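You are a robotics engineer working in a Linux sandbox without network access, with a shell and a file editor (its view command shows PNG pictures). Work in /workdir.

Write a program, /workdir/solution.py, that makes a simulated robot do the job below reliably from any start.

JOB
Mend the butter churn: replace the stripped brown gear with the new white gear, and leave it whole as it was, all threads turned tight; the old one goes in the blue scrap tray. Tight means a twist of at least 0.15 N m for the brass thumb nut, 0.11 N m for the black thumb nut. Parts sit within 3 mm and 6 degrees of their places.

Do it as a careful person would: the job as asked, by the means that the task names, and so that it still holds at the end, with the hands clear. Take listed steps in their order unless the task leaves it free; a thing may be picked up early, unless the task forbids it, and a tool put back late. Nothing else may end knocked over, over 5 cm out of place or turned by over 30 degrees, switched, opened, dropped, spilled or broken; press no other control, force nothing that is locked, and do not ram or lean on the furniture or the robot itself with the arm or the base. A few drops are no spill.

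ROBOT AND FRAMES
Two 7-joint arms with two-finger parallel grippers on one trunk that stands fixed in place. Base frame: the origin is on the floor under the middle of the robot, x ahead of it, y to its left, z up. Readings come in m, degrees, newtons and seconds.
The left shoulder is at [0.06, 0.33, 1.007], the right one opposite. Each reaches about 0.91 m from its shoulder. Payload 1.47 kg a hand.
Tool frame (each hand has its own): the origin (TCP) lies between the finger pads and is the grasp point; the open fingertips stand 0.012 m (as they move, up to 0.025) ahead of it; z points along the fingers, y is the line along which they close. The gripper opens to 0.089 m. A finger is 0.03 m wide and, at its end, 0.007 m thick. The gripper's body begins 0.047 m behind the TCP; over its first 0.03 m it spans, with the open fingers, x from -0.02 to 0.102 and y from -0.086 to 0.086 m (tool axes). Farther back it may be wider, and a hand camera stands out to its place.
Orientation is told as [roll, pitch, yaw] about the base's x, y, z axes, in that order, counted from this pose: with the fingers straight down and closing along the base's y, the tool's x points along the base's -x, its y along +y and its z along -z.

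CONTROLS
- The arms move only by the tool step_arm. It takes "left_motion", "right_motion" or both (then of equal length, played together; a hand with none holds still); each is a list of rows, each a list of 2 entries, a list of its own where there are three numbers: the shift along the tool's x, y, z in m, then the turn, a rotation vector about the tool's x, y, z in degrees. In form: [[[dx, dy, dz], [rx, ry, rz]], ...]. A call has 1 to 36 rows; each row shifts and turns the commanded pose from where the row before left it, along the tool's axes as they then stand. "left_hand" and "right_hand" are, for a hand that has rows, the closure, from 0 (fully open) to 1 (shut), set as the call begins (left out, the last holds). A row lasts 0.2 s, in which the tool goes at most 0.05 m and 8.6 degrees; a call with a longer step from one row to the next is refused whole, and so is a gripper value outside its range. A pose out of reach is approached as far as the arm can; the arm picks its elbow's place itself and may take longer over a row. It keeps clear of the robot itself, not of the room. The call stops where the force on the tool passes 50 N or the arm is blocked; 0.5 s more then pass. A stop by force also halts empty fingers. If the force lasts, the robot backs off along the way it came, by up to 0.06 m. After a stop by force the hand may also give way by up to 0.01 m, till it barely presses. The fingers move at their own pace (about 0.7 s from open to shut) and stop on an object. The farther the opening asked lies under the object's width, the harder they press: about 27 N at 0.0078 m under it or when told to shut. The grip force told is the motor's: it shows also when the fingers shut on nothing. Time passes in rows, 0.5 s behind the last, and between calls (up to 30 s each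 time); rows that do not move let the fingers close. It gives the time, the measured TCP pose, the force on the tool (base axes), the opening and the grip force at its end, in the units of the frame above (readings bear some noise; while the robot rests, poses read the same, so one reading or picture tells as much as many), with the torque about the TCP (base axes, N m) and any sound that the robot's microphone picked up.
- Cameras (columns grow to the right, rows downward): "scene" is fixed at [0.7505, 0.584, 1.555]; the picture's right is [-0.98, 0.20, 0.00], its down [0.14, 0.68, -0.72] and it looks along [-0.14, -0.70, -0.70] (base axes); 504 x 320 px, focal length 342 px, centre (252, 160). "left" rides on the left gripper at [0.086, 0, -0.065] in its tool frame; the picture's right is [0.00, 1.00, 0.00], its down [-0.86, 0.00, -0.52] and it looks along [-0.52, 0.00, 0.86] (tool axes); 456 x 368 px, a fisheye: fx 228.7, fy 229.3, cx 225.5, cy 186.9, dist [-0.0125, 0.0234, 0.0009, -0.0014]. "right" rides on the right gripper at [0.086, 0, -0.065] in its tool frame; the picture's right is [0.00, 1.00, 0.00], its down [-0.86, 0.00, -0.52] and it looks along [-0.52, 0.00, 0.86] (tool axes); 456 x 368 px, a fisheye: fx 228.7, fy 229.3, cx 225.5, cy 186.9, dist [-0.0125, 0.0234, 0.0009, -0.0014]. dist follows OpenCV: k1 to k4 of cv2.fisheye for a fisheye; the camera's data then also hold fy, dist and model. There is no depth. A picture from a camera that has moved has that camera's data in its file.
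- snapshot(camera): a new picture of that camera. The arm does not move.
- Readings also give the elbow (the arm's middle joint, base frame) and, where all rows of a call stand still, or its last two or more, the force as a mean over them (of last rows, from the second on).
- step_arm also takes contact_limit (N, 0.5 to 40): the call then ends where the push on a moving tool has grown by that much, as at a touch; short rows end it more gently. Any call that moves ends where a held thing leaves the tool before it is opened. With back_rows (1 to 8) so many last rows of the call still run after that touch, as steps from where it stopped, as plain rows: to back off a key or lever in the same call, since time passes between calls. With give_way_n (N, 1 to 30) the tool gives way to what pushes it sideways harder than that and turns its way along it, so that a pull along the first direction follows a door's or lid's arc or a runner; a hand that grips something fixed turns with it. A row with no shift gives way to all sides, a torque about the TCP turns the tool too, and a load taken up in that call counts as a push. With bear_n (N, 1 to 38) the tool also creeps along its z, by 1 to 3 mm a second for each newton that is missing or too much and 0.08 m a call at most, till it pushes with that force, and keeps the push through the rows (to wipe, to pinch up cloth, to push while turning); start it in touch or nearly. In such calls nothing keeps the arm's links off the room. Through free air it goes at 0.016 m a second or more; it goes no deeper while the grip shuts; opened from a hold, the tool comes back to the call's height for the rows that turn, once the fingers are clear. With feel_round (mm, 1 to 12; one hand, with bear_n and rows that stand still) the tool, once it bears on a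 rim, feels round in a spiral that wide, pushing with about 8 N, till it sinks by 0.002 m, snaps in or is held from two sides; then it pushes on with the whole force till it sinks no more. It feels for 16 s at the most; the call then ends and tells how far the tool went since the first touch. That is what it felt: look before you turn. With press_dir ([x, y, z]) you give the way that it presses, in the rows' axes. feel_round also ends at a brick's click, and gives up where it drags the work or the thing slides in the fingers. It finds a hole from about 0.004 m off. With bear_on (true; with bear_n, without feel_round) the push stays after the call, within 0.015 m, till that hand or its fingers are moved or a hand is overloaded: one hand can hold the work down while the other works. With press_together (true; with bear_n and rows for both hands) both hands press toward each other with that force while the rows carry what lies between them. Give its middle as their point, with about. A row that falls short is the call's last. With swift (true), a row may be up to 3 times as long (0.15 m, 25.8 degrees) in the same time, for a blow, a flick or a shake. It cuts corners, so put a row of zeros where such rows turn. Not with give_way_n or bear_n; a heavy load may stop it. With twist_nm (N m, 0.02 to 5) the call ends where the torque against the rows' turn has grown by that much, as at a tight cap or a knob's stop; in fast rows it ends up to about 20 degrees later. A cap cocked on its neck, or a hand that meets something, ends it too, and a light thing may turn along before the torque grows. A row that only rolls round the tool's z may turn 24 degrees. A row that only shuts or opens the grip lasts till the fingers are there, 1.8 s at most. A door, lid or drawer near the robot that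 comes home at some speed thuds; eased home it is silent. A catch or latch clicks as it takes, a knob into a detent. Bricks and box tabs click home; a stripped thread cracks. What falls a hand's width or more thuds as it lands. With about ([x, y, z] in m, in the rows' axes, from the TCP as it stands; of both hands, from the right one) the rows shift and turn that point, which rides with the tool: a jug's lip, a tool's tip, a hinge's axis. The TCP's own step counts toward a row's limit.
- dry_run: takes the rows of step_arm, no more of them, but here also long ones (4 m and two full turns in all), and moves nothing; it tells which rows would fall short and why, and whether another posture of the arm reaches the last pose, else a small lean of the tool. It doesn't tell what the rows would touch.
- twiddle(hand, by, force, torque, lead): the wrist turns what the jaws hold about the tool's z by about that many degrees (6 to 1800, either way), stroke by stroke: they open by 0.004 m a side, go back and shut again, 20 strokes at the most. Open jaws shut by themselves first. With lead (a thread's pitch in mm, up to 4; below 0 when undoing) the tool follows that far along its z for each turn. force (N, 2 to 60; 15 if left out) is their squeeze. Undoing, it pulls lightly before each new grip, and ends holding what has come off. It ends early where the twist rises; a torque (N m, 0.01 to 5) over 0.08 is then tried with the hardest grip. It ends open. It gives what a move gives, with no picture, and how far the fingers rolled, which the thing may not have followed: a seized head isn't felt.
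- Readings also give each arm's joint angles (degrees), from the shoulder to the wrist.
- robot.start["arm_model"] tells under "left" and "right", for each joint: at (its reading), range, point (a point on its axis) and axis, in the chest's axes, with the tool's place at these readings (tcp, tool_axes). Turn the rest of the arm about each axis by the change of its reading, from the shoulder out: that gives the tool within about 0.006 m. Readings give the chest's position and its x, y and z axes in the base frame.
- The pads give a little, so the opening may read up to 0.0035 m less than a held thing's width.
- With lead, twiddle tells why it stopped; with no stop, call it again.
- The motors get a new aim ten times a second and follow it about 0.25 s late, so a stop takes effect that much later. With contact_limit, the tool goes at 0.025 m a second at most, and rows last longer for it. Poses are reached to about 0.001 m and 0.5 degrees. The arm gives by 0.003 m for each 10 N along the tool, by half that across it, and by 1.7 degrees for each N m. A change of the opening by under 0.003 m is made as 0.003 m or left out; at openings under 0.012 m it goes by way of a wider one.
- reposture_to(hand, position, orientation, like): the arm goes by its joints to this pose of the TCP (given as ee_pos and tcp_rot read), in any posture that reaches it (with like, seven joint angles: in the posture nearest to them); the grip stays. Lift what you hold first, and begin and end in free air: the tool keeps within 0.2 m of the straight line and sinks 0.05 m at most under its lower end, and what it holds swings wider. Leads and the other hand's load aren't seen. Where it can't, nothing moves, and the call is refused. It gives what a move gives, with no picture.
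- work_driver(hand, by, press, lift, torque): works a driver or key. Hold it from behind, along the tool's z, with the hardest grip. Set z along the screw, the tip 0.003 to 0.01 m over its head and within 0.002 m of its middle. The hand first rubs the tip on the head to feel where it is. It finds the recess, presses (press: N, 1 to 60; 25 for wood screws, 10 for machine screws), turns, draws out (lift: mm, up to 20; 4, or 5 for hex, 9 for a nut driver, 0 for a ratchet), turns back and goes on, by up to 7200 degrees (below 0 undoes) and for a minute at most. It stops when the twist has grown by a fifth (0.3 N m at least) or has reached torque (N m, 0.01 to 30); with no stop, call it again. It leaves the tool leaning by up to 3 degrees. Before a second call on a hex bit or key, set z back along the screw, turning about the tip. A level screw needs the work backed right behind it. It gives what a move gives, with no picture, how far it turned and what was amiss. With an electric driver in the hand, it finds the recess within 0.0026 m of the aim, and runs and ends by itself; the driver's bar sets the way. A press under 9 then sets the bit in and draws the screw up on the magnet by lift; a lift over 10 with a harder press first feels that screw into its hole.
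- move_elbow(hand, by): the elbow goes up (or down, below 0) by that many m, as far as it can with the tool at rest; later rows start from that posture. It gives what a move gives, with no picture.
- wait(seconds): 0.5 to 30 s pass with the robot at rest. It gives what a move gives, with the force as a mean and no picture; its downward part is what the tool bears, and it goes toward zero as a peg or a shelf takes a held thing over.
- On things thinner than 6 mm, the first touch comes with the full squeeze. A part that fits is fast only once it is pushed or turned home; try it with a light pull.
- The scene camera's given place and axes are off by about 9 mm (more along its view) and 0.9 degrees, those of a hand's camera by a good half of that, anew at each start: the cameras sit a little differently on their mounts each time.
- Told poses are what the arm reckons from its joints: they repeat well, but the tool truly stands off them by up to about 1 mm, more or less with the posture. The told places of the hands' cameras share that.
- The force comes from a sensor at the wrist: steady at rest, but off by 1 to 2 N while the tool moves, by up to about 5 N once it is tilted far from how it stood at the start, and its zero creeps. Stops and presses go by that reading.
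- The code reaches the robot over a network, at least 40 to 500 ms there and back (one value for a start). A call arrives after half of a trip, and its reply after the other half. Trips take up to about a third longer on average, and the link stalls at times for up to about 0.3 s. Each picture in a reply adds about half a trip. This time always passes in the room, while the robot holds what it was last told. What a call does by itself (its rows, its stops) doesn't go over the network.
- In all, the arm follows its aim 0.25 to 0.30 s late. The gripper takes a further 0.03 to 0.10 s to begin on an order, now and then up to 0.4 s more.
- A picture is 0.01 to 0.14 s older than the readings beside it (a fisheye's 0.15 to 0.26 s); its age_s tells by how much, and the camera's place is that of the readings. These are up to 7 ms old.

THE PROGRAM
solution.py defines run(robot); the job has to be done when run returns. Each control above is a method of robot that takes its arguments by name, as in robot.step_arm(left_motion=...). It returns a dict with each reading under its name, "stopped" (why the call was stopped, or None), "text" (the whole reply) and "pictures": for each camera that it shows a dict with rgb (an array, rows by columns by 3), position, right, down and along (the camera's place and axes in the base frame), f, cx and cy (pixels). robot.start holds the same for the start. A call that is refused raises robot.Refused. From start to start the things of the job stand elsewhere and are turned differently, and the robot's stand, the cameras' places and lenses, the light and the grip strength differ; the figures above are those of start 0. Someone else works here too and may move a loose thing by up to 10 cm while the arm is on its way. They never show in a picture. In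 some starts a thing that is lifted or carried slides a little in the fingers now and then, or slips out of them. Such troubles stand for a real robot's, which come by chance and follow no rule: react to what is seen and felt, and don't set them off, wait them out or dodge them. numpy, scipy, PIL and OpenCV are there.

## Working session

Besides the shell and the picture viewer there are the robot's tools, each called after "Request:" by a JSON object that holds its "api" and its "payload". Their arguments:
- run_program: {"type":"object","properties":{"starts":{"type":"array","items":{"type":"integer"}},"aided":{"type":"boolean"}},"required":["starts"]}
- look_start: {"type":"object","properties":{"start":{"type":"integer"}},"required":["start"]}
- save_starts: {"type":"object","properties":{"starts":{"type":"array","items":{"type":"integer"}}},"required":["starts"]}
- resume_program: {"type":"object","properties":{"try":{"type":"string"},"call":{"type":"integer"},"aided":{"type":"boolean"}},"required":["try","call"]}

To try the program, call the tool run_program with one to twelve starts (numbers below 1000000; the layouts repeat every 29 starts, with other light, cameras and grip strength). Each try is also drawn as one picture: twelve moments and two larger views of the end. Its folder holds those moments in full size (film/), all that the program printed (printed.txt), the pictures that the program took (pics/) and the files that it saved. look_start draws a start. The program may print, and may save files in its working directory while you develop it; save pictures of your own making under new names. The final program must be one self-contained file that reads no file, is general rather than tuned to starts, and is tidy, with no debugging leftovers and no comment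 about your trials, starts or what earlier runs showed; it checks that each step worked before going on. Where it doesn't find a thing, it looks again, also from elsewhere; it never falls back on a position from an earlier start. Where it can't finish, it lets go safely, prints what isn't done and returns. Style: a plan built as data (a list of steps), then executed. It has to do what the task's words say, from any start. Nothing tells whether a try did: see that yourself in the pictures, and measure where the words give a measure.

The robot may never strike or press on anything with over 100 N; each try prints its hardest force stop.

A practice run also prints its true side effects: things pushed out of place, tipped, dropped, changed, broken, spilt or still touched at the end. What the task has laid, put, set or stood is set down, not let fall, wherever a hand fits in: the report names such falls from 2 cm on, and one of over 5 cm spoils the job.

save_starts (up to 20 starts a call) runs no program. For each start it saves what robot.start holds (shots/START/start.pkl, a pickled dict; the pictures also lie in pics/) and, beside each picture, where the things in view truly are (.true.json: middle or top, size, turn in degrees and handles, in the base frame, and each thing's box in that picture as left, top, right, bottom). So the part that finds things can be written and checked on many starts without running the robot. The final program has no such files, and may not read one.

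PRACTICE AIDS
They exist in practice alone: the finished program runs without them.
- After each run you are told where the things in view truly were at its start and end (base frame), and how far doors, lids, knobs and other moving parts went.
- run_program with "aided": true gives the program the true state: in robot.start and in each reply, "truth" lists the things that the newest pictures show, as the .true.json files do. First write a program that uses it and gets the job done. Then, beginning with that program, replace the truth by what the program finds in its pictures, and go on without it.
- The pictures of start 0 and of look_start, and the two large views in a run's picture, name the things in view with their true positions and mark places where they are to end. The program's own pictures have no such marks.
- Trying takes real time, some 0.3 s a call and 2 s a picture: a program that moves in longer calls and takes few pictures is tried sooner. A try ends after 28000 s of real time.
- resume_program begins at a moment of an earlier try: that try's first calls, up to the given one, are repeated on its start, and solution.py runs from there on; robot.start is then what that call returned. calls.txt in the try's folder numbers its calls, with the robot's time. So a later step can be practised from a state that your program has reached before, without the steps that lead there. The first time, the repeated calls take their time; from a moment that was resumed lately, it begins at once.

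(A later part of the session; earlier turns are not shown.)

View /tmp/m.png

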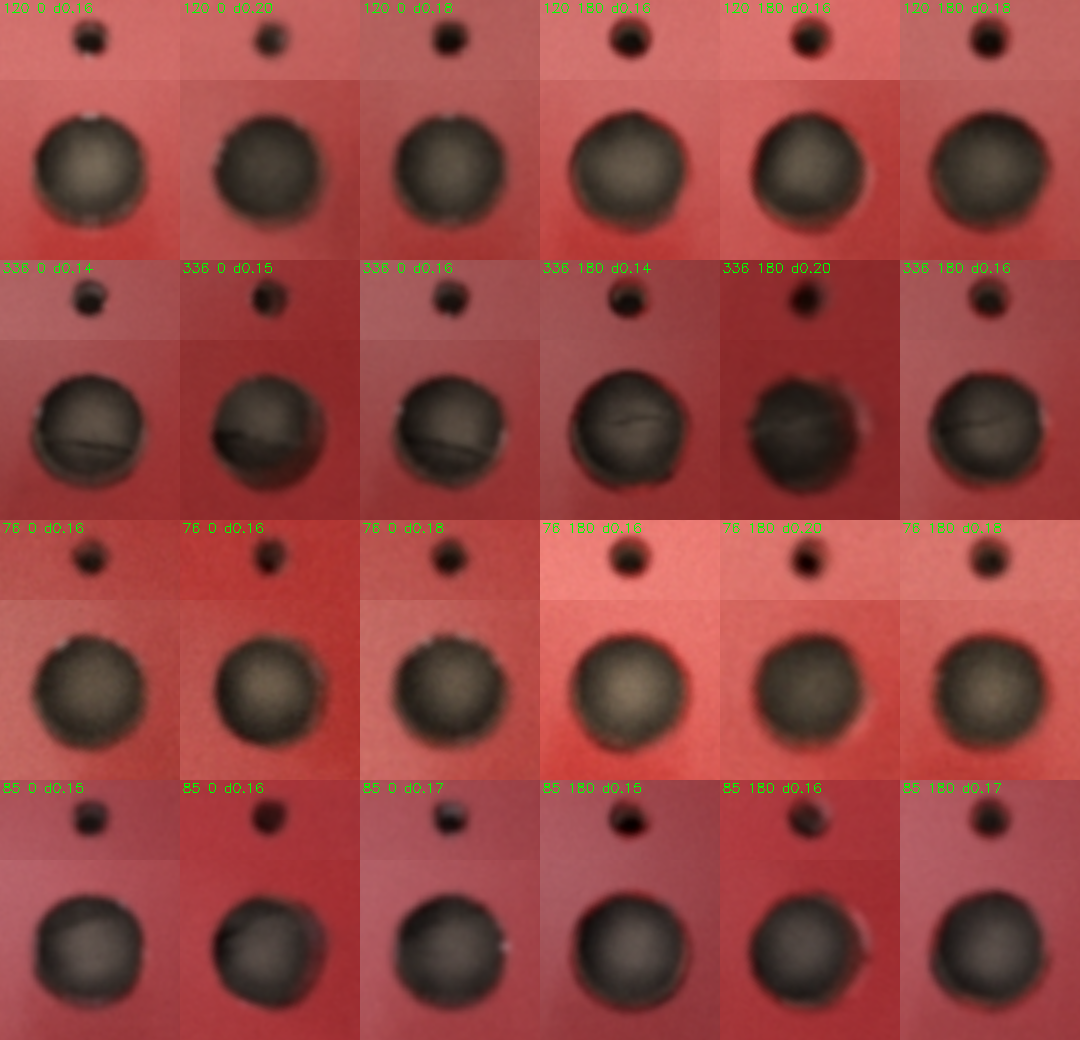

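```bash
cd /workdir && wc -l src/*.py && cat src/a_head.py src/b_things.py src/c_hand.py
```

```text
  126 src/a_head.py
  139 src/b_things.py
  243 src/c_hand.py
  200 src/d_vision.py
  182 src/e_room.py
  191 src/f_eyes.py
  739 src/g_job.py
   45 src/h_run.py
 1865 total
"""Mends the butter churn: takes it apart, swaps the gear and puts it together again.

Lengths are in m, angles in degrees.  A hand's pose is (x, y, z, yaw, lean x, lean y), where the lean
tells how far the fingers point away from straight down.  A thing's place is (x, y, z of its foot, yaw).
"""
from contextlib import suppress
from dataclasses import dataclass, replace
from itertools import islice, product

import cv2
import numpy as np
from scipy import ndimage
from scipy.optimize import least_squares
from scipy.spatial.transform import Rotation


class Trouble(Exception):
    """A step did not work."""


# ---------------------------------------------------------------- geometry

FINGERS_DOWN = np.diag([-1.0, 1.0, -1.0])
UP = np.array([0.0, 0.0, 1.0])


def norm(v):
    return np.linalg.norm(v, axis=-1)


def unit(v):
    return v / np.maximum(norm(v), 1e-9)[..., None]


def dot(a, b):
    return np.sum(a * b, -1, keepdims=True)


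def wrap(angle, period=360.0):
    return (angle + period / 2) % period - period / 2


def heading(yaw):
    a = np.radians(yaw)
    return np.stack([np.cos(a), np.sin(a), np.zeros_like(a)], -1)


def bearing(v):
    return np.degrees(np.arctan2(v[..., 1], v[..., 0]))


def turned(rotvec):
    return Rotation.from_rotvec(rotvec, degrees=True).as_matrix()


def yawed(yaw):
    return turned(np.multiply.outer(yaw, UP))


def axes_of(pose):
    """The tool's axes, as columns, at one pose or at many."""
    lean = np.stack([pose[..., 5], -pose[..., 4], np.zeros_like(pose[..., 4])], -1)
    return turned(lean) @ yawed(pose[..., 3]) @ FINGERS_DOWN


def pose_of(position, axes, near_yaw):
    z = axes[:, 2]
    lean = unit(z[:2]) * np.degrees(np.arctan2(norm(z[:2]), -z[2]))
    upright = turned([-lean[1], lean[0], 0.0]) @ axes @ FINGERS_DOWN
    return np.r_[position, near_yaw + wrap(bearing(upright[:, 0]) - near_yaw), lean]


def tool_pose(position, yaw, tilt=0.0):
    """Poses with a level closing line; a tilt swings the fingers toward the camera's side."""
    yaw = np.asarray(yaw, float)
    lean = -np.asarray(tilt, float)[..., None] * heading(yaw)[..., :2]
    return np.concatenate([position, yaw[..., None], lean], -1)


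def shifted(pose, dx=0.0, dy=0.0, dz=0.0, yaw=0.0):
    return pose + np.array([dx, dy, dz, yaw, 0.0, 0.0])


def point_of(place, x=0.0, z=0.0):
    """The point x along a thing's own axis and z over its foot."""
    return place[..., :3] + x * heading(place[..., 3]) + z * UP


def placed(points, place):
    """Points of a thing's frame in the base frame."""
    return points @ yawed(place[3]).T + place[:3]


def backed(poses, distance):
    """The poses drawn back along their fingers."""
    return poses - distance * np.concatenate([axes_of(poses)[..., 2], np.zeros_like(poses[..., :3])], -1)


def grid(low, high, cell, z=0.0):
    x, y = (np.arange(a, b, cell) for a, b in zip(low[:2], high[:2]))
    return np.stack(np.broadcast_arrays(x[:, None], y[None], z), -1)


def ramp(value, low, high):
    return np.clip((value - low) / (high - low), 0, 1)


def bell(value, spread):
    return np.exp(-0.5 * (value / spread) ** 2)


def sampled(poses, step, turn):
    """Poses along the straight legs between the given ones, without the first."""
    out = []
    for a, b in zip(poses, poses[1:]):
        angle = np.hypot(b[3] - a[3], norm(b[4:] - a[4:]))
        count = int(np.ceil(max(norm(b[:3] - a[:3]) / step, angle / turn, 1e-6)))
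        out += [a + (b - a) * (i + 1) / count for i in range(count)]
    return np.array(out)


def tips_ahead(opening):
    """How far the fingertips stand ahead of the TCP."""
    return float(np.interp(opening, [0.0, 0.022, 0.036, 0.06, 0.089], [0.0247, 0.025, 0.0243, 0.0212, 0.0126]))


# ---------------------------------------------------------------- the things of the job


@dataclass(frozen=True)
class Solid:
    """An upright prism with rounded corners; its middle lies x along the thing's own axis."""
    x: float
    length: float
    width: float
    corner: float
    bottom: float
    top: float

    def outline(self, spacing):
        """Points round its outline, and their outward normals."""
        a, b, r = self.length / 2 - self.corner, self.width / 2 - self.corner, self.corner
        corners = np.array([(a, -b, 0), (a, b, 0), (-a, b, 0), (-a, -b, 0), (a, -b, 0)])
        points, normals = [], []
        for k, (start, end) in enumerate(zip(corners, corners[1:])):
            side, arc = (int(np.ceil(length / spacing - 1e-6)) for length in (norm(end - start), np.pi / 2 * r))
            points += [start + (end - start) * (i + 0.5) / side for i in range(side)] + [end] * arc
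            normals += [90.0 * k] * side + [90.0 * (k + (i + 0.5) / arc) for i in range(arc)]
        normals = heading(np.array(normals))
        return np.array(points) + r * normals + [self.x, 0.0, 0.0], normals

    def shell(self, spacing):
        ring = self.outline(spacing)[0]
        return np.vstack([ring + self.bottom * UP, ring + self.top * UP])

    def distance(self, points):
        """Signed distance of points that are given in the thing's frame."""
        x = np.abs(points[..., 0] - self.x) - self.length / 2 + self.corner
        y = np.abs(points[..., 1]) - self.width / 2 + self.corner
        flat = np.hypot(np.maximum(x, 0), np.maximum(y, 0)) + np.minimum(np.maximum(x, y), 0) - self.corner
        high = np.maximum(points[..., 2] - self.top, self.bottom - points[..., 2])
        return np.hypot(np.maximum(flat, 0), np.maximum(high, 0)) + np.minimum(np.maximum(flat, high), 0)


def cylinder(diameter, bottom, top, x=0.0):
    return Solid(x, diameter, diameter, diameter / 2, bottom, top)


@dataclass(frozen=True)
class Mark:
    """A coloured piece of a thing, as the cameras see it."""
    solid: Solid
    colour: str
    weight: float = 1.0     # its part in the thing's score; below 0 where the colour is missing
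    edge: str = "solid"     # the edge that stands out: all the "solid", its "far" side, its "top" face, or none


@dataclass(frozen=True)
class Lie:
    """A way in which a part can come to rest: spun about its own z, then tipped over toward its x."""
    tip: float
    spin: float = 0.0
    grip: tuple = (0.0, 0.0, 0.0)       # where the fingers take it then, in its own frame
    skew: float = 0.0                   # how far askew they take it, so that it rolls over when it is stood on end


@dataclass(eq=False)
class Thing:
    name: str
    solids: tuple
    marks: tuple
    round: bool = False
    width: float = 0.0      # between the fingers, which take it round its own origin
    grip_z: float = 0.0     # height of the TCP over its foot
    slack: float = 0.012    # how far it can slide down between the fingers
    seat: tuple = ()        # x and z of its foot on the churn
    lift: float = 0.0       # how far it rises from its seat till it is free
    face: tuple = ()        # x and z of a point of its top that fingertips can touch
    lies: tuple = ()        # how it can lie after a fall, other than on its foot
    standing: float = 0.75  # the least score that it has on its foot, seen from close by
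    pitch: float = 0.0
    tight: float = 0.0
    where: str = "churn"    # or "table", "hand", "tray", "lost"
    place: np.ndarray = None
    upset: bool = False     # whether it has fallen since it was last seen to be the right way up

    @property
    def height(self):
        return max(solid.top for solid in self.solids)

    @property
    def tall(self):
        return self.height > 2 * self.radius

    @property
    def radius(self):
        return max(abs(solid.x) + solid.length / 2 for solid in self.solids)

    def shell(self, spacing):
        return np.vstack([solid.shell(spacing) for solid in self.solids])

    def distance(self, points):
        points = (points - self.place[:3]) @ yawed(self.place[3])
        return np.min([solid.distance(points) for solid in self.solids], 0)


STUD_X, POST_X = -0.0315, 0.0315
JAR, LID = Solid(0.0, 0.116, 0.116, 0.025, 0.0, 0.135), cylinder(0.098, 0.135, 0.154)
HOUSING = Solid(0.0065, 0.108, 0.058, 0.011, 0.154, 0.172)
COVERED = Solid(0.0065, 0.108, 0.058, 0.011, 0.172, 0.182)
HANDLE = Solid(-0.092, 0.07, 0.018, 0.0, 0.15, 0.168)
STUD, POST = cylinder(0.005, 0.182, 0.191, STUD_X), cylinder(0.006, 0.172, 0.230, POST_X)
TRAY, TRAY_FLOOR = Solid(0.0, 0.11, 0.09, 0.014, 0.0, 0.022), 0.004
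DISC, SHAFT = cylinder(0.047, 0.0, 0.008), cylinder(0.0205, 0.008, 0.045)
SQUARE = Solid(0.0, 0.014, 0.014, 0.0, 0.045, 0.060)
COVER, BORE_X = Solid(0.0, 0.108, 0.058, 0.011, 0.0, 0.010), 0.025
HUB, ARM = cylinder(0.03, 0.0, 0.019), Solid(0.036, 0.042, 0.014, 0.0, 0.0, 0.009)
KNOB = cylinder(0.02, 0.012, 0.042, 0.067)
BRASS, BLACK = cylinder(0.024, 0.0, 0.015), cylinder(0.025, 0.0, 0.016)


def make_things():
    gear = dict(solids=(DISC, SHAFT, SQUARE), round=True, width=0.0205, grip_z=0.046, slack=0.024,
                seat=(POST_X, 0.160), lift=0.070, face=(0.0, SQUARE.top), lies=(Lie(108.0, 0.0, (0.0, 0.0, 0.035)),))
    bore = Mark(cylinder(0.0093, SQUARE.top, SQUARE.top), "black", 0.0, "top")
    nut = dict(round=True, grip_z=0.028, lift=0.009, lies=(Lie(90.0, 0.0, (0.0, 0.0, 0.008)),), standing=0.87)
    by_knob, by_hub = (KNOB.x, 0.0, 0.037), (0.0, 0.0, 0.01)
    opened = (Mark(HOUSING, "red", 1.3, "far"), Mark(cylinder(DISC.width, 0.16, HOUSING.top, POST_X), "red", -0.4, ""))
    things = [
        Thing("churn", (JAR, LID, HOUSING, HANDLE, STUD, POST), opened, width=0.058, grip_z=0.184, where="table"),
        Thing("tray", (TRAY,), (Mark(TRAY, "blue"),), where="table"),
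        Thing("white gear", marks=(Mark(DISC, "grey"), bore), where="table", **gear),
        Thing("brown gear", marks=(Mark(DISC, "amber"), bore), **gear),
        Thing("cover", (COVER,), (Mark(COVER, "red"), Mark(cylinder(0.016, 0.0, 0.005, BORE_X), "red", -0.2, "")),
              width=0.058, grip_z=0.0235, slack=0.009, seat=(HOUSING.x, HOUSING.top), lift=0.058,
              face=(-0.011, COVER.top)),
        Thing("crank", (HUB, ARM, KNOB), (Mark(HUB, "grey", 0.5, "top"), Mark(ARM, "grey", 0.3, "top"),
                                          Mark(KNOB, "amber", 0.4)),
              width=0.03, grip_z=0.028, seat=(POST_X, 0.202), lift=0.028, face=(0.0, HUB.top),
              lies=(Lie(90.0, 90.0, by_knob), Lie(90.0, -90.0, by_knob), Lie(160.0, 180.0, by_hub, 23.0))),
        Thing("brass nut", (BRASS,), (Mark(BRASS, "brass"),), width=0.024, seat=(STUD_X, 0.182),
              face=(0.0, BRASS.top), pitch=0.0008, tight=0.15, **nut),
        Thing("black nut", (BLACK,), (Mark(BLACK, "black"),), width=0.025, seat=(POST_X, 0.221),
              face=(0.0, BLACK.top), pitch=0.001, tight=0.11, **nut)]
    return {thing.name: thing for thing in things}
# ---------------------------------------------------------------- a hand and its arm

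FULL_OPENING = 0.0888
STILL = [[0.0, 0.0, 0.0], [0.0, 0.0, 0.0]]
CAMERA_AT = np.array([0.086, 0.0, -0.065])
WRIST_RANGE = 155.0
BULGE = (0.085, 0.047)      # offset and radius with which the forearm stands out sideways at elbow and wrist
ELBOW_ROOM = 0.013
NO_LOAD = np.zeros((0, 4))


def load_of(thing, place, pose):
    """Small balls, in the tool's axes, round a thing that is held at this pose."""
    points = (placed(thing.shell(0.012), place) - pose[:3]) @ axes_of(pose)
    return np.c_[points, np.full(len(points), 0.001)]


class Hand:
    """Moves one hand, keeps track of its commanded pose and knows the arm's shape."""

    def __init__(self, robot, side):
        self.robot, self.side, self.reply = robot, side, robot.start
        self.sign = 1.0 if side == "left" else -1.0
        self.model = robot.start["arm_model"][side]
        self.chest = np.array(robot.start["chest position"])
        points, tcp = np.array(self.model["point"]), np.array(self.model["tcp"])
        self.shoulder = points[0] + self.chest
        self.upper, self.fore = norm(points[3] - points[0]), norm(points[4] - points[3])
        self.length = float((tcp - points[4]) @ np.array(self.model["tool_axes"][2]))
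        self.offset = np.sqrt(norm(tcp - points[4]) ** 2 - self.length ** 2)
        self.rest = tool_pose(np.r_[self.shoulder[:2] + [0.33, -0.05 * self.sign], self.shoulder[2] + 0.12], 180.0)
        self.aim = self.rest.copy()
        self.aim = self.pose
        self.mount, self.calibrated = np.zeros(7), False
        self.held, self.hold, self.way, self.load = None, None, None, NO_LOAD
        self.dead_ends = np.zeros((0, 6))       # poses to which it has found no way

    def reading(self, name):
        return np.array(self.reply[f"{self.side}_{name}"], float)

    @property
    def pose(self):
        axes = Rotation.from_euler("xyz", self.reading("tcp_rot"), degrees=True).as_matrix() @ FINGERS_DOWN
        return pose_of(self.reading("ee_pos"), axes, self.aim[3])

    @property
    def opening(self):
        return float(self.reading("gripper_width"))

    def outward(self, position):
        """The yaw at which the wrist is in the middle of its range, with the camera facing the robot."""
        return 180.0 + bearing(position[..., :3] - self.shoulder)

    def wrist_yaw(self, position, yaw):
        middle = self.outward(position)
        return middle + wrap(yaw - middle)

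    def shuns(self, poses):
        """For many poses: whether they lie close to a dead end."""
        return np.any(norm((poses[:, None] - self.dead_ends) * [1, 1, 1, 0.001, 0.004, 0.004]) < 0.025, 1)

    def take(self, thing, way):
        """Notes where in the hand a thing lies, from its place and the hand's pose."""
        pose = self.pose
        self.held, self.way, thing.where = thing, way, "hand"
        self.hold = np.r_[(thing.place[:3] - pose[:3]) @ yawed(pose[3]), thing.place[3] - pose[3]]
        self.load = load_of(thing, thing.place, pose)

    def give_up(self, where):
        """Notes that the held thing is now elsewhere, at the place where the hand has it."""
        self.held.place, self.held.where = self.held_place, where
        self.held, self.load = None, NO_LOAD

    @property
    def held_place(self):
        pose = self.pose
        return np.r_[placed(self.hold[:3], pose), pose[3] + self.hold[3]]

    def pose_for(self, place, yaw):
        """The pose, at a yaw of the hand, that brings the held thing's foot to a place."""
        return tool_pose(place[:3] - yawed(yaw) @ self.hold[:3], yaw, self.way.tilt)

    def play(self, rows, opening=None, **options):
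        if opening is not None:
            options[f"{self.side}_hand"] = float(np.clip(1 - opening / FULL_OPENING, 0, 1))
        self.reply = self.robot.step_arm(**{f"{self.side}_motion": rows}, **options)
        return self.reply["stopped"]

    def move(self, *poses, step=0.035, turn=8.0, settle=0, opening=None, **options):
        """Goes through the poses; tells why it stopped, if it did.  Rows are cut to the robot's resolution."""
        targets = sampled([self.aim, *poses], step, turn)
        for first in range(0, len(targets), 32):
            chunk, rows = targets[first:first + 32], []
            start, position, axes = self.aim, self.aim[:3], axes_of(self.aim)
            for target in chunk:
                shift = np.round(axes.T @ (target[:3] - position), 4)
                rotvec = np.round(Rotation.from_matrix(axes.T @ axes_of(target)).as_rotvec(degrees=True), 1)
                position, axes = position + axes @ shift, axes @ turned(rotvec)
                rows.append([shift.tolist(), rotvec.tolist()])
            last = first + 32 >= len(targets)
            stopped = self.play(rows + [STILL] * (settle if last else 0), opening, **options)
            self.aim = pose_of(position, axes, chunk[-1][3])
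            if stopped:
                self.resume_from(np.vstack([start, chunk]))
                return stopped
            if last:
                error = self.pose - self.aim
                astray = norm(error[:3]) > 0.003 or norm(error[3:]) > 1.5
                self.aim = self.aim + error * (1.0 if astray else 0.3 if settle and not options else 0.0)
        return None

    def resume_from(self, path):
        """After a stop the commanded pose lies on the path as far as the tool got, or is the measured one."""
        path = sampled(list(path), 0.0002, 1.0)
        self.aim = path[np.argmin(norm(path[:, :3] - self.reading("ee_pos")))]
        if "row's line" not in self.reply["text"] or norm(self.aim[:3] - self.pose[:3]) > 0.003:
            self.aim = self.pose

    def feel(self, dz, force, step=0.003):
        """Goes up or down slowly; tells whether it met something."""
        return bool(self.move(shifted(self.aim, dz=dz), step=step, contact_limit=force))

    def grip(self, opening):
        self.play([STILL], opening)
        return self.opening

    def comply(self, rows, **options):
        """Stands for so many rows and gives way to what the fingers close on or push in."""
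        self.play([STILL] * rows, give_way_n=1, **options)
        self.aim = self.pose

    def roll(self, yaw, rate=23.0, settle=0, **options):
        """Rolls the upright hand to a yaw; tells whether it was stopped."""
        count = int(np.ceil(abs(yaw - self.aim[3]) / rate)) or 1
        turns = np.diff(np.round(np.linspace(0, self.aim[3] - yaw, count + 1), 1))
        rows = [[[0.0, 0.0, 0.0], [0.0, 0.0, float(turn)]] for turn in turns]
        before = self.reading("joint angles")[6]
        stopped = self.play(rows + [STILL] * settle, **options)
        if stopped or options:
            self.aim = shifted(self.aim, yaw=self.sign * (self.reading("joint angles")[6] - before))
            self.aim = self.pose    # its yaw counts whole turns as the wrist's joint does
        else:
            self.aim = shifted(self.aim, yaw=-turns.sum())
        return bool(stopped)

    def chain(self, joints, pose):
        """At these joint angles: a point on each joint's axis, the axes, the TCP, and its way and turn to a pose."""
        turn, shift, points, axes = np.eye(3), self.chest, [], []
        for angle, at, point, axis in zip(joints, *(np.array(self.model[k]) for k in ("at", "point", "axis"))):
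            points, axes = points + [turn @ point + shift], axes + [turn @ axis]
            step = turned(unit(axis) * (angle - at))
            turn, shift = turn @ step, turn @ (point - step @ point) + shift
        tcp, tool = turn @ self.model["tcp"] + shift, turn @ np.array(self.model["tool_axes"]).T
        miss = np.r_[pose[:3] - tcp, Rotation.from_matrix(axes_of(pose) @ tool.T).as_rotvec()]
        return np.array(points), np.array(axes), tcp, miss

    def posture(self, pose, twist, near):
        """The joint angles, near the given ones, that reach a pose with the upper arm's joint at a twist."""
        def misses(change):
            return np.r_[self.chain(near + change, pose)[3], 1e-3 * (near[2] + change[2] - twist), 1e-5 * change]

        return near + least_squares(misses, np.zeros(7)).x

    def reposture(self, pose, joints):
        angles = Rotation.from_matrix(axes_of(pose) @ FINGERS_DOWN).as_euler("xyz", degrees=True)
        self.reply = self.robot.reposture_to(hand=self.side, position=pose[:3].tolist(), orientation=angles.tolist(),
                                             like=joints.tolist())
        self.aim = pose.copy()
        if norm(self.pose[:3] - pose[:3]) > 0.01:
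            self.aim = self.pose
            raise Trouble(f"the {self.side} arm did not get into its posture")

    def straighten(self):
        """Goes to the rest pose with the elbow up, in the plane of shoulder and wrist."""
        self.reposture(self.rest, self.posture(self.rest, 0.0, [0.0, -10.0, 0.0, 110.0, 0.0, 80.0, 0.0]))

    def elbow_room(self, joints, poses, wall):
        """How far the forearm stays from the side wall, and the elbow from swinging wide, along these poses.

        The robot follows them with the least motion of its joints.
        """
        room = np.inf
        for pose in poses:
            points, axes, tcp, miss = self.chain(joints, pose)
            rates = np.c_[np.cross(axes, tcp - points), axes]
            joints = joints + np.degrees(rates @ np.linalg.solve(rates.T @ rates + 0.0004 * np.eye(6), miss))
            bulges = (points + BULGE[0] * self.sign * axes)[[3, 5]]
            aside = (points[3] - self.shoulder) @ unit(np.cross(UP, points[5] - self.shoulder))
            room = min(room, bulges[:, 1].min() - BULGE[1] - wall, 0.185 - abs(aside))
        return room

    def set_elbow(self, path, wall):
        """Turns the elbow about the resting tool first, if it would swing too far on a path; tells its room then."""
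        poses, joints = sampled([self.aim, *path, path[-1]], 0.02, 5.0), self.reading("joint angles")
        room = self.elbow_room(joints, poses, wall)
        if room > ELBOW_ROOM:
            return room
        twists = joints[2] / 2 + np.arange(-40, 41, 10)
        rooms = [self.elbow_room(self.posture(self.aim, twist, joints), poses, wall) for twist in twists]
        best = np.argmax(np.minimum(rooms, 2 * ELBOW_ROOM) - np.abs(twists - joints[2]) / 8000)
        if rooms[best] > room + 0.003:
            stages = int(abs(twists[best] - joints[2]) / 24) + 1      # in one long swing the tool would sag
            with suppress(self.robot.Refused):
                for twist in np.linspace(joints[2], twists[best], stages + 1)[1:]:
                    self.reposture(self.aim, self.posture(self.aim, twist, joints))
        return self.elbow_room(self.reading("joint angles"), poses, wall)

    def limbs(self, poses):
        """For many poses: how much reach is to spare, the wrist, the forearm's way and the wrist's outer side."""
        z = axes_of(poses)[:, :, 2]
        flange = poses[:, :3] - self.length * z
        forearm, side = unit(flange - self.shoulder) - 0.25 * UP, unit(np.cross(UP, flange - self.shoulder))
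        for _ in range(4):
            hinge = np.cross(forearm, z)
            hinge = unit(hinge * np.sign(dot(hinge, side)) + 0.15 * (side - z * dot(side, z)))
            wrist = flange - self.offset * np.cross(z, hinge)
            span = norm(wrist - self.shoulder)
            line = (wrist - self.shoulder) / span[:, None]
            cosine = (self.fore ** 2 + span ** 2 - self.upper ** 2) / (2 * self.fore * span)
            dip = (np.arccos(np.clip(cosine, -1, 1)) + 0.22)[:, None]
            forearm = line * np.cos(dip) - unit(UP - line * line[:, 2:]) * np.sin(dip)
        awkward = (dot(hinge, side)[:, 0] < 0.5) | (np.abs(poses[:, 3] - self.outward(poses)) > WRIST_RANGE + 10)
        return np.where(awkward, -1.0, self.upper + self.fore - span), wrist, forearm, self.sign * hinge

    def spheres(self, poses, opening, load):
        """For many poses: the reach to spare and balls that enclose arm, hand and load (in tool axes)."""
        spare, wrist, forearm, outer = self.limbs(poses)
        tip, half = tips_ahead(opening), opening / 2
        balls = [(0.093, 0, -0.075, 0.026), (0.06, 0, -0.105, 0.015), (-0.045, 0, -0.11, 0.027),
                 (0, 0, -0.17, 0.045), (0, 0, -0.21, 0.045), (0, 0, -0.25, 0.045), *load]
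        for s in (1, -1):
            balls += [(x, s * (half + 0.004), tip - back, 0.008) for x in (-0.008, 0.008) for back in (0.008, 0.026)]
            balls += [(0, s * (half + 0.016), -0.03, 0.018), (0, s * (0.046 + half / 2), -0.058, 0.018),
                      (0, s * 0.02, -0.08, 0.036), (0, s * 0.015, -0.12, 0.04)]
        balls = np.array(balls, float)
        centres = poses[:, None, :3] + np.einsum("nij,kj->nki", axes_of(poses), balls[:, :3])
        arm = np.array([(0, -0.015, 0.048), (0, 0.04, 0.05), (0, *BULGE), (0.06, 0.09, 0.035), (0.12, 0.075, 0.035),
                        (0.18, 0.035, 0.048), (0.25, 0, 0.056), (0.32, 0, 0.058)])
        limbs = wrist[:, None] - arm[:, :1] * forearm[:, None] + arm[:, 1:2] * outer[:, None]
        link = (wrist + poses[:, :3] - 0.18 * axes_of(poses)[:, :, 2])[:, None] / 2
        return spare, np.concatenate([centres, limbs, link], 1), np.r_[balls[:, 3], arm[:, 2], 0.045]
```

```bash
cd /workdir && cat src/e_room.py src/f_eyes.py
```

```text
# ---------------------------------------------------------------- room to move

CELL = 0.005
MAP_LOW, MAP_HIGH = np.array([0.25, -1.0]), np.array([1.3, 1.0])
MARGIN = 0.015          # wanted between the arm and everything else
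ROOMY = 0.012           # needed where the place can be chosen
LEAST_GAP = 0.003
ALL_ROUND = np.arange(0.0, 360.0, 10.0)


@dataclass(frozen=True)
class Grip:
    """A way to hold a thing: with the fingers tilted, and drawn back so that only their tips take it."""
    hand: Hand
    tilt: float = 0.0
    back: float = 0.0

    @property
    def reach(self):
        """About how far from the shoulder it has a thing on the table."""
        return self.hand.upper + self.hand.fore + self.hand.offset - 0.012 + 0.22 * np.sin(np.radians(self.tilt))


class Room:
    """The table top and what stands on and round it; finds poses and paths that keep clear."""

    def __init__(self, things):
        self.things = things
        self.table_z = self.inland = self.open = self.wall = None
        self.reserved = []      # spots that had better stay free

    def cells(self):
        return grid(MAP_LOW, MAP_HIGH, CELL, self.table_z)

    def map_table(self, views):
        """Takes the wood that the views show for the table top.  Behind and beside it things may stand."""
        cells = self.cells()
        wood = np.max([view.plan("wood", cells) for view in views], 0) > 0.5
        labels, _ = ndimage.label(ndimage.binary_opening(wood, iterations=4))
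        table = (labels == 1 + np.argmax(np.bincount(labels.ravel())[1:])).astype(np.uint8)
        hull = cv2.fillConvexPoly(np.zeros_like(table), cv2.convexHull(cv2.findNonZero(table)), 1)
        for thing in self.standing():
            table[norm(cells[..., :2] - thing.place[:2]) < thing.radius + 0.025] = 1
        table = ndimage.binary_fill_holes(table & hull)
        beside = ~table.any(0) & table.any(1)[:, None]
        blocked = ~table & (np.maximum.accumulate(table, 0) | beside)
        self.inland = CELL * ndimage.distance_transform_edt(table)
        self.open = CELL * (ndimage.distance_transform_edt(~blocked) - ndimage.distance_transform_edt(blocked))
        self.wall = cells[0, table.sum(0) > 20, 1].min()

    @staticmethod
    def read(field, points):
        index = (points[..., :2] - MAP_LOW) / CELL
        return ndimage.map_coordinates(field, [index[..., 0], index[..., 1]], order=1, mode="nearest")

    def standing(self, ignore=()):
        return [thing for thing in self.things.values()
                if thing.place is not None and thing.where not in ("hand", "lost") and thing not in ignore]

    def gaps(self, hand, poses, opening, load, ignore=()):
        """For many poses: how far arm, hand and load stay from everything, and from the end of the reach."""
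        spare, centres, radii = hand.spheres(poses, opening, load)
        height, fine = centres[..., 2] - self.table_z, radii < 0.01       # fingertips and load may touch the table
        board = 0.94 * self.read(self.open, centres - 0.35 * height[..., None] * [1.0, 0.0, 0.0])
        gap = np.min([np.maximum(board, height - 0.3), centres[..., 1] - self.wall, height + 0.05 * fine], 0)
        for thing in self.standing(ignore):
            near = norm(centres - thing.place[:3] - thing.height / 2 * UP) < thing.radius + thing.height / 2 + 0.1
            gap[near] = np.minimum(gap[near], thing.distance(centres[near]))
        return np.minimum(np.minimum((gap - radii).min(1), 3 * spare), 0.05)

    def access(self, hand, poses, thing, load=NO_LOAD):
        """The gaps of open fingers that come down on a thing, or leave it, at these poses."""
        opening, tray = wide_for(thing), self.things["tray"]
        ignore = [thing, tray] if norm(poses[0, :2] - tray.place[:2]) < 0.02 else [thing]
        ways = np.vstack([poses, backed(poses, 0.03), backed(poses, 0.06), shifted(poses, dz=0.03)])
        return (self.gaps(hand, ways, opening, load, ignore) - hand.shuns(ways)).reshape(4, -1).min(0)

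    def route(self, hand, goal, opening, ignore=(), rolling=False):
        """Poses that lead the hand to the goal by a short and clear way, or None.

        Where it can't leave or arrive as it is turned, it does so rolling from or to the middle of the wrist's range,
        where a leaning hand comes into the arm's plane.
        """
        def gaps(poses):
            return self.gaps(hand, poses, opening, hand.load, ignore)

        def vias(pose):
            inward = unit(((hand.chest if rolling else hand.shoulder) - pose[:3]) * [1, 1, 0])
            heights = {max(pose[2], z) for z in (pose[2] + 0.02, *(self.table_z + np.arange(0.12, 0.45, 0.06)))}
            middle, turns = hand.outward(pose), [pose[3:]]
            if rolling:
                turns.append(np.r_[middle, pose[4:]])
            if rolling and norm(pose[4:]) > 20:
                turns += [tool_pose(pose[:3], middle, share * norm(pose[4:]))[3:] for share in (1.0, 0.3)]
            poses = np.array([np.r_[(pose[:3] + pull * inward)[:2], z, turn] for turn, z, pull
                              in product(turns, sorted({pose[2], *heights}), (0.0, 0.04, 0.09, 0.16))])
            return [0] + [k for k in np.flatnonzero(gaps(poses) > LEAST_GAP) if k], poses

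        def length(a, b):
            return max(norm(b[:3] - a[:3]), 0.002 * norm(b[3:] - a[3:])) + 0.3 * norm(b[:3] - a[:3])

        def penalty(a, b):
            key = (a.tobytes(), b.tobytes())
            if key not in known:
                poses = sampled([a, b], 0.01, 6.0)
                gap = gaps(poses)
                away = np.stack([norm(poses[:, :3] - end[:3]) for end in (start, goal)], 1)
                need = np.minimum(MARGIN, np.min(ends - 0.001 + 0.2 * away, 1))
                risky = np.any(gap < np.minimum(need, LEAST_GAP))
                by_edge = ramp(self.read(self.inland, poses), 0.12, 0.0).mean() * length(a, b) * bool(hand.held)
                known[key] = np.inf if risky else 40 * np.max(need - gap, initial=0) + 3 * by_edge
            return known[key]

        start, known, best = hand.aim, {}, (np.inf, None)
        ends = gaps(np.array([start, goal]))
        (firsts, leaving), (seconds, arriving) = vias(start), vias(goal)
        paths = [[start, leaving[i], arriving[k], goal] for i, k in product(firsts, seconds)]
        for cost, path in sorted(((sum(map(length, p, p[1:])), p) for p in paths), key=lambda pair: pair[0]):
            for a, b in [path[:2], path[2:], path[1:3]]:
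                cost += penalty(a, b) if cost < best[0] else 0.0
            best = min(best, (cost, path[1:]), key=lambda pair: pair[0])
        return best[1] if best[1] or rolling else self.route(hand, goal, opening, ignore, rolling=True)

    def viewpoint(self, hand, thing, points, yaw, height):
        """A pose, near a yaw, from which the hand's camera sees these points of a thing from about overhead."""
        target = (points.min(0) + points.max(0)) / 2
        radial = unit((target - hand.shoulder) * [1, 1, 0])
        turns = (*np.arange(-90, 91, 22.5), -135, 135, 180)
        turn, lean, aside, back, extra = np.array(list(product(
            turns, (0, 12, 24, 36), (0.02, 0.05, 0.09), (0, 0.04, 0.09, 0.15), (0, 0.04)))).T
        poses = np.c_[np.zeros((len(turn), 3)), hand.wrist_yaw(target, yaw + turn), lean[:, None] * radial[:2]]
        offset = -aside[:, None] * heading(poses[:, 3]) - back[:, None] * radial
        eyes = target + offset + (height + extra)[:, None] * UP
        poses[:, :3] = eyes - axes_of(poses) @ CAMERA_AT
        rays = np.einsum("nki,nij->nkj", points - eyes[:, None], axes_of(poses))
        angles = np.degrees(np.arctan2(-rays[..., 0], rays[..., 2]))
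        cut = np.mean((angles < -11) | (angles > free_view(hand) - 2) | (np.abs(rays[..., 1]) > rays[..., 2]), 1)
        sight = points[None, ::4, None] + np.linspace(0, 1, 12)[:, None] * (eyes[:, None] - points[::4])[:, :, None]
        others = [t for t in self.standing([thing]) if thing.where != "churn" and t.name == "churn"]
        hidden = sum(np.any(t.distance(sight) < 0.012, 2).mean(1) for t in others)
        cost = 8 * (cut + hidden + (np.abs(turn) > 90)) + 10 * norm(offset) + lean / 40 + np.abs(turn) / 60 + 5 * extra
        cost[(self.gaps(hand, poses, hand.opening, hand.load) < MARGIN) | hand.shuns(poses)] = np.inf
        if not np.isfinite(cost.min()):
            raise Trouble(f"the {hand.side} hand can't get a view of the {thing.name}")
        return poses[np.argmin(cost)]

    def grasp(self, grip, thing, place, need=ROOMY, yaws=ALL_ROUND):
        """The best pose with which a grip takes or leaves a thing at a place, and the room there; else None."""
        hand, yaws = grip.hand, grip.hand.wrist_yaw(place, np.asarray(yaws, float))
        poses = tool_pose(np.tile(point_of(place, z=thing.grip_z), (len(yaws), 1)), yaws, np.full(len(yaws), grip.tilt))
        poses = backed(poses, grip.back)
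        tips = tips_ahead(thing.width) * np.cos(np.radians(grip.tilt)) + 0.015 * abs(np.sin(np.radians(grip.tilt)))
        poses[:, 2] = np.maximum(poses[:, 2], place[2] + tips + 0.002)
        gaps = self.access(hand, poses, thing, hand.load if hand.held is thing else NO_LOAD)
        best = np.argmax(np.minimum(gaps, 0.03) - np.abs(yaws - hand.outward(place)) / 18000 - (gaps < need))
        return (poses[best], min(gaps[best], 0.03)) if gaps[best] >= need else (None, 0.0)

    def spots(self, thing, near, grips):
        """Free places on the table that these grips may reach, the best first."""
        spots = self.cells()[::3, ::3].reshape(-1, 3)
        inland = self.read(self.inland, spots) - 0.6 * thing.radius
        spare = np.min([grip.reach - norm(spots[:, :2] - grip.hand.shoulder[:2]) for grip in grips], 0)
        cost = 0.5 * norm(spots[:, :2] - near[:2]) + 12 * np.maximum(0.12 - inland, 0) ** 2
        cost += np.where((inland < 0.02) | (spare < 0), np.inf, 2 * np.maximum(0.035 - spare, 0))
        for spot in self.reserved:
            cost += 4 * np.maximum(0.1 + 0.6 * thing.radius - norm(spots - spot[:3]), 0)
        for other in self.standing([thing]):
            distance = np.min([other.distance(spots + z * UP) for z in (0.0, 0.16)], 0) - 0.6 * thing.radius
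            wanted = 0.1 if other.height > 0.05 else 0.05
            cost += np.where(distance > 0.025, 2 * np.maximum(wanted - distance, 0), np.inf)
        best = np.argsort(cost)[:np.isfinite(cost).sum()]
        return np.c_[spots, np.zeros(len(spots))][np.r_[best[:80], best[80::3]]]


def wide_for(thing):
    return min(thing.width + 0.026, 0.086)


def free_view(hand):
    """The angle from the fingers' direction up to which neither they nor their load hide the view."""
    rays = hand.load[:, :3] - CAMERA_AT
    return float(np.min(np.degrees(np.arctan2(-rays[:, 0], rays[:, 2])) - 2, initial=FREE_VIEW))
# ---------------------------------------------------------------- finding the things

SURVEY = [(0.57, -0.33, 30.0), (0.57, -0.11, 30.0), (0.57, 0.11, 30.0),     # x, y and tilt of the right hand
          (0.68, 0.02, 40.0), (0.70, -0.18, 40.0), (0.70, -0.34, 40.0), (0.48, -0.2, 30.0)]
SEEN = 0.42             # the least score of a thing that is there


class Scout:
    """Moves the hands through free air and keeps the things' places up to date."""

    def __init__(self, robot):
        self.robot, self.things = robot, make_things()
        self.churn, self.tray = self.things["churn"], self.things["tray"]
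        self.cover, self.crank = self.things["cover"], self.things["crank"]
        self.left, self.right = Hand(robot, "left"), Hand(robot, "right")
        self.room, self.upright = Room(self.things), Grip(self.right)
        self.crank_turn, self.overviews = 0.0, []

    def check(self, hand, stopped=None):
        """Makes sure that a move went through and that the hand still has its load."""
        thing = hand.held
        if thing and abs(hand.opening - thing.width) > 0.005:
            hand.give_up("lost")
            hand.grip(wide_for(thing))
            hand.feel(0.03, 5, step=0.005)
            raise Trouble(f"the {thing.name} has slipped out of the {hand.side} hand")
        if stopped:
            raise Trouble(f"the {hand.side} hand was stopped: {stopped}")

    def go(self, hand, goal, opening=None, ignore=(), settle=0):
        if not hand.held and hand.reading("grip_force") > 5:
            hand.grip(hand.opening + 0.02)
        other = self.left if hand is self.right else self.right
        if goal is not hand.rest and norm(other.aim[:3] - other.rest[:3]) > 0.01:
            self.go(other, other.rest)
        path = self.room.route(hand, goal, max(hand.opening, opening or 0.0), ignore)
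        if path is None or not self.travel(hand, path, opening=opening, settle=settle):
            hand.dead_ends = np.vstack([hand.dead_ends, goal])
            hand.feel(0.015, 5, step=0.005)     # so that the next attempt begins higher up
            raise Trouble(f"the {hand.side} hand has no clear way")

    def travel(self, hand, path, **options):
        """Follows a path, in halves where the elbow has to be set anew on the way; tells whether it had room."""
        if hand.set_elbow(path, self.room.wall) > -0.005:
            self.check(hand, hand.move(*path, **options))
            return True
        poses = sampled([hand.aim, *path], 0.035, 8.0)
        return len(poses) > 4 and all(self.travel(hand, half, **options) for half in np.array_split(poses, 2))

    def snap(self, hand):
        return View(self.robot.snapshot(camera=hand.side)["pictures"][hand.side], hand.mount, free_view(hand))

    def marks(self, thing):
        if thing is not self.churn or self.cover.where != "churn":
            return thing.marks
        marks = [Mark(COVERED, "red", 0.9, "far")]
        for nut in (nut for nut in self.things.values() if nut.pitch and nut.where == "churn"):
            x, z = nut.seat
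            marks.append(Mark(cylinder(nut.width, z, z + nut.height, x), nut.marks[0].colour, 0.2, ""))
        return marks

    def seat_of(self, thing):
        turn = self.crank_turn if thing is self.crank else 0.0
        return np.r_[point_of(self.churn.place, *thing.seat), self.churn.place[3] + turn]

    def note(self, thing, place):
        """Notes a thing's place, and that of what it carries."""
        for other in self.things.values():
            if thing is self.tray and other.where == "tray":
                other.place[:2] += place[:2] - thing.place[:2]
        thing.place = place
        for other in self.things.values():
            if thing is self.churn and other.where == "churn":
                other.place = self.seat_of(other)

    def spot(self, thing, views, cells, least=SEEN):
        """Looks for a thing on the table in these views; gives its place, or None."""
        beneath = (self.cover, self.tray) if thing.where == "lost" else (self.cover,)      # it may lie on these
        bare = [t for t in self.things.values() if t.where == thing.name or t in beneath and t.where == "table"]
        for view in views:
            view.hide([] if thing is self.churn else self.room.standing([thing, *bare]))
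        allowed = np.min([norm(cells - hand.shoulder) for hand in (self.left, self.right)], 0) < 1.1
        if self.room.inland is not None:
            allowed &= self.room.read(self.room.inland, cells) > 0.01
        yaws = [0.0] if thing.round else np.arange(0.0, 180.0 if thing is self.tray else 360.0, 7.5)
        if thing is self.churn and thing.place is not None:
            yaws = thing.place[3] + np.arange(-60.0, 61.0, 7.5)
        score, place = search(views, self.marks(thing), cells, yaws, allowed)
        return place if score > least else None

    def overview(self, index):
        x, y, tilt = SURVEY[index]
        pose = tool_pose(np.array([x, y, self.right.shoulder[2] + 0.14]), 180.0, tilt)
        if self.room.inland is None:
            self.check(self.right, self.right.move(pose, settle=1))
        else:
            if index == 0:      # each round of the table winds the arm up a little
                self.go(self.right, self.right.rest)
                self.right.straighten()
            self.go(self.right, pose, settle=1)
        return self.snap(self.right)

    def survey(self):
        """Looks over the table for its height and extent, the churn, the tray and the new gear."""
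        views = self.overviews = [self.overview(index) for index in range(3)]

        def agreement(z):
            blue = np.sort([view.plan("blue", grid(MAP_LOW, MAP_HIGH, 0.01, z)) for view in views], 0)
            return blue[-2].sum() / (blue[-1].sum() + 10)

        self.room.table_z = max(np.arange(0.5, 0.95, 0.01), key=agreement) - TRAY.top / 2
        self.find(self.churn, views)
        place, _ = fit(views, self.marks(self.churn), self.churn.place, free=(0, 1, 2, 3), spans=(8, 5, 3, 2))
        self.room.table_z = place[2]
        self.note(self.churn, place)
        self.read_table()

    def read_table(self):
        self.find(self.tray, self.overviews)
        self.room.map_table(self.overviews)
        self.find(self.things["white gear"], self.overviews)

    def find(self, thing, views=()):
        """Searches the whole table, in the given views and then from more and more viewpoints."""
        views = list(views)
        for index in range(len(views), len(SURVEY) + 1):
            place = self.spot(thing, views, self.room.cells()) if len(views) > 1 else None
            if place is not None:
                return self.note(thing, place)
            views += [self.overview(index)] if index < len(SURVEY) else []
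        raise Trouble(f"the {thing.name} is nowhere to be seen")

    def locate(self, hand, thing, yaw=None, height=0.19):
        """Takes a close look at a thing, till it is seen where it was last noted; gives that view."""
        marks = self.marks(thing)
        for _ in range(4):
            points = placed(np.vstack([mark.solid.shell(0.012) for mark in marks if mark.edge]), thing.place)
            wanted = hand.outward(thing.place) if yaw is None else yaw
            self.go(hand, self.room.viewpoint(hand, thing, points, wanted, height), settle=1)
            view = self.snap(hand)
            place = self.spot(thing, [view], self.round_about(thing, 0.19))
            if place is None:
                self.find(thing)
                continue
            starts = [place, thing.place] if thing is self.churn else [place]     # the cover may merge with its red
            fits = [fit([view], marks, start, free=(0, 1) if thing.round else (0, 1, 3)) for start in starts]
            place, share = max(fits, key=lambda pair: pair[1])
            moved = norm(place[:2] - thing.place[:2])
            self.note(thing, place)
            if moved < 0.02 and (share > 0.3 or not hand.calibrated or thing.where == "lost"):
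                return view
        raise Trouble(f"the {thing.name} can't be made out")

    def round_about(self, thing, distance):
        return grid(thing.place - distance, thing.place + distance, 0.002, self.room.table_z)

    def hand_near(self, thing):
        return self.left if thing.place[1] > 0.2 else self.right

    def lie_of(self, thing):
        """Finds a part that has fallen; tells how it lies and where to take it, unless it stands on its foot."""
        try:
            view = self.locate(self.hand_near(thing), thing, height=0.16)
        except Trouble:
            self.find(thing)
            raise
        if thing.lies and self.spot(thing, [view], self.round_about(thing, 0.12), thing.standing) is None:
            ground = self.round_about(thing, max(thing.radius, thing.height) + 0.012)
            return best_lie(view, thing, ground[self.room.read(self.room.inland, ground) > 0.005])
        if thing.pitch and shows_hole(view, thing):
            return Lie(180.0), thing.place
        return None, thing.place

    def in_place(self, hand, thing):
        """Whether the hand's camera, from where it is, sees a thing's outline where it was noted."""
        place, share = fit([self.snap(hand)], thing.marks, thing.place, spans=(12, 6, 3))
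        return share > 0.3 and norm(place[:2] - thing.place[:2]) < 0.012

    def calibrate(self, hand, thing, free=(0, 1, 3)):
        """Finds how the hand's camera sits on its mount, from several views of one thing."""
        views, places = [], []
        for turn, height in ((0, 0.3), (-80, 0.19), (0, 0.17), (80, 0.19)):
            views.append(self.locate(hand, thing, hand.outward(thing.place) + turn, height))
            places.append(thing.place)
        place, share = fit(views, self.marks(thing), thing.place, free, (5, 3, 1.5, 1.5), places)
        if share < 0.7 or np.abs(hand.mount[:3]).max() > 0.025 or np.ptp(places, axis=0)[:2].max() > 0.03:
            hand.mount[:] = 0
            raise Trouble(f"the views of the {thing.name} don't agree")
        self.note(thing, place)
        hand.calibrated = True
        return views
```

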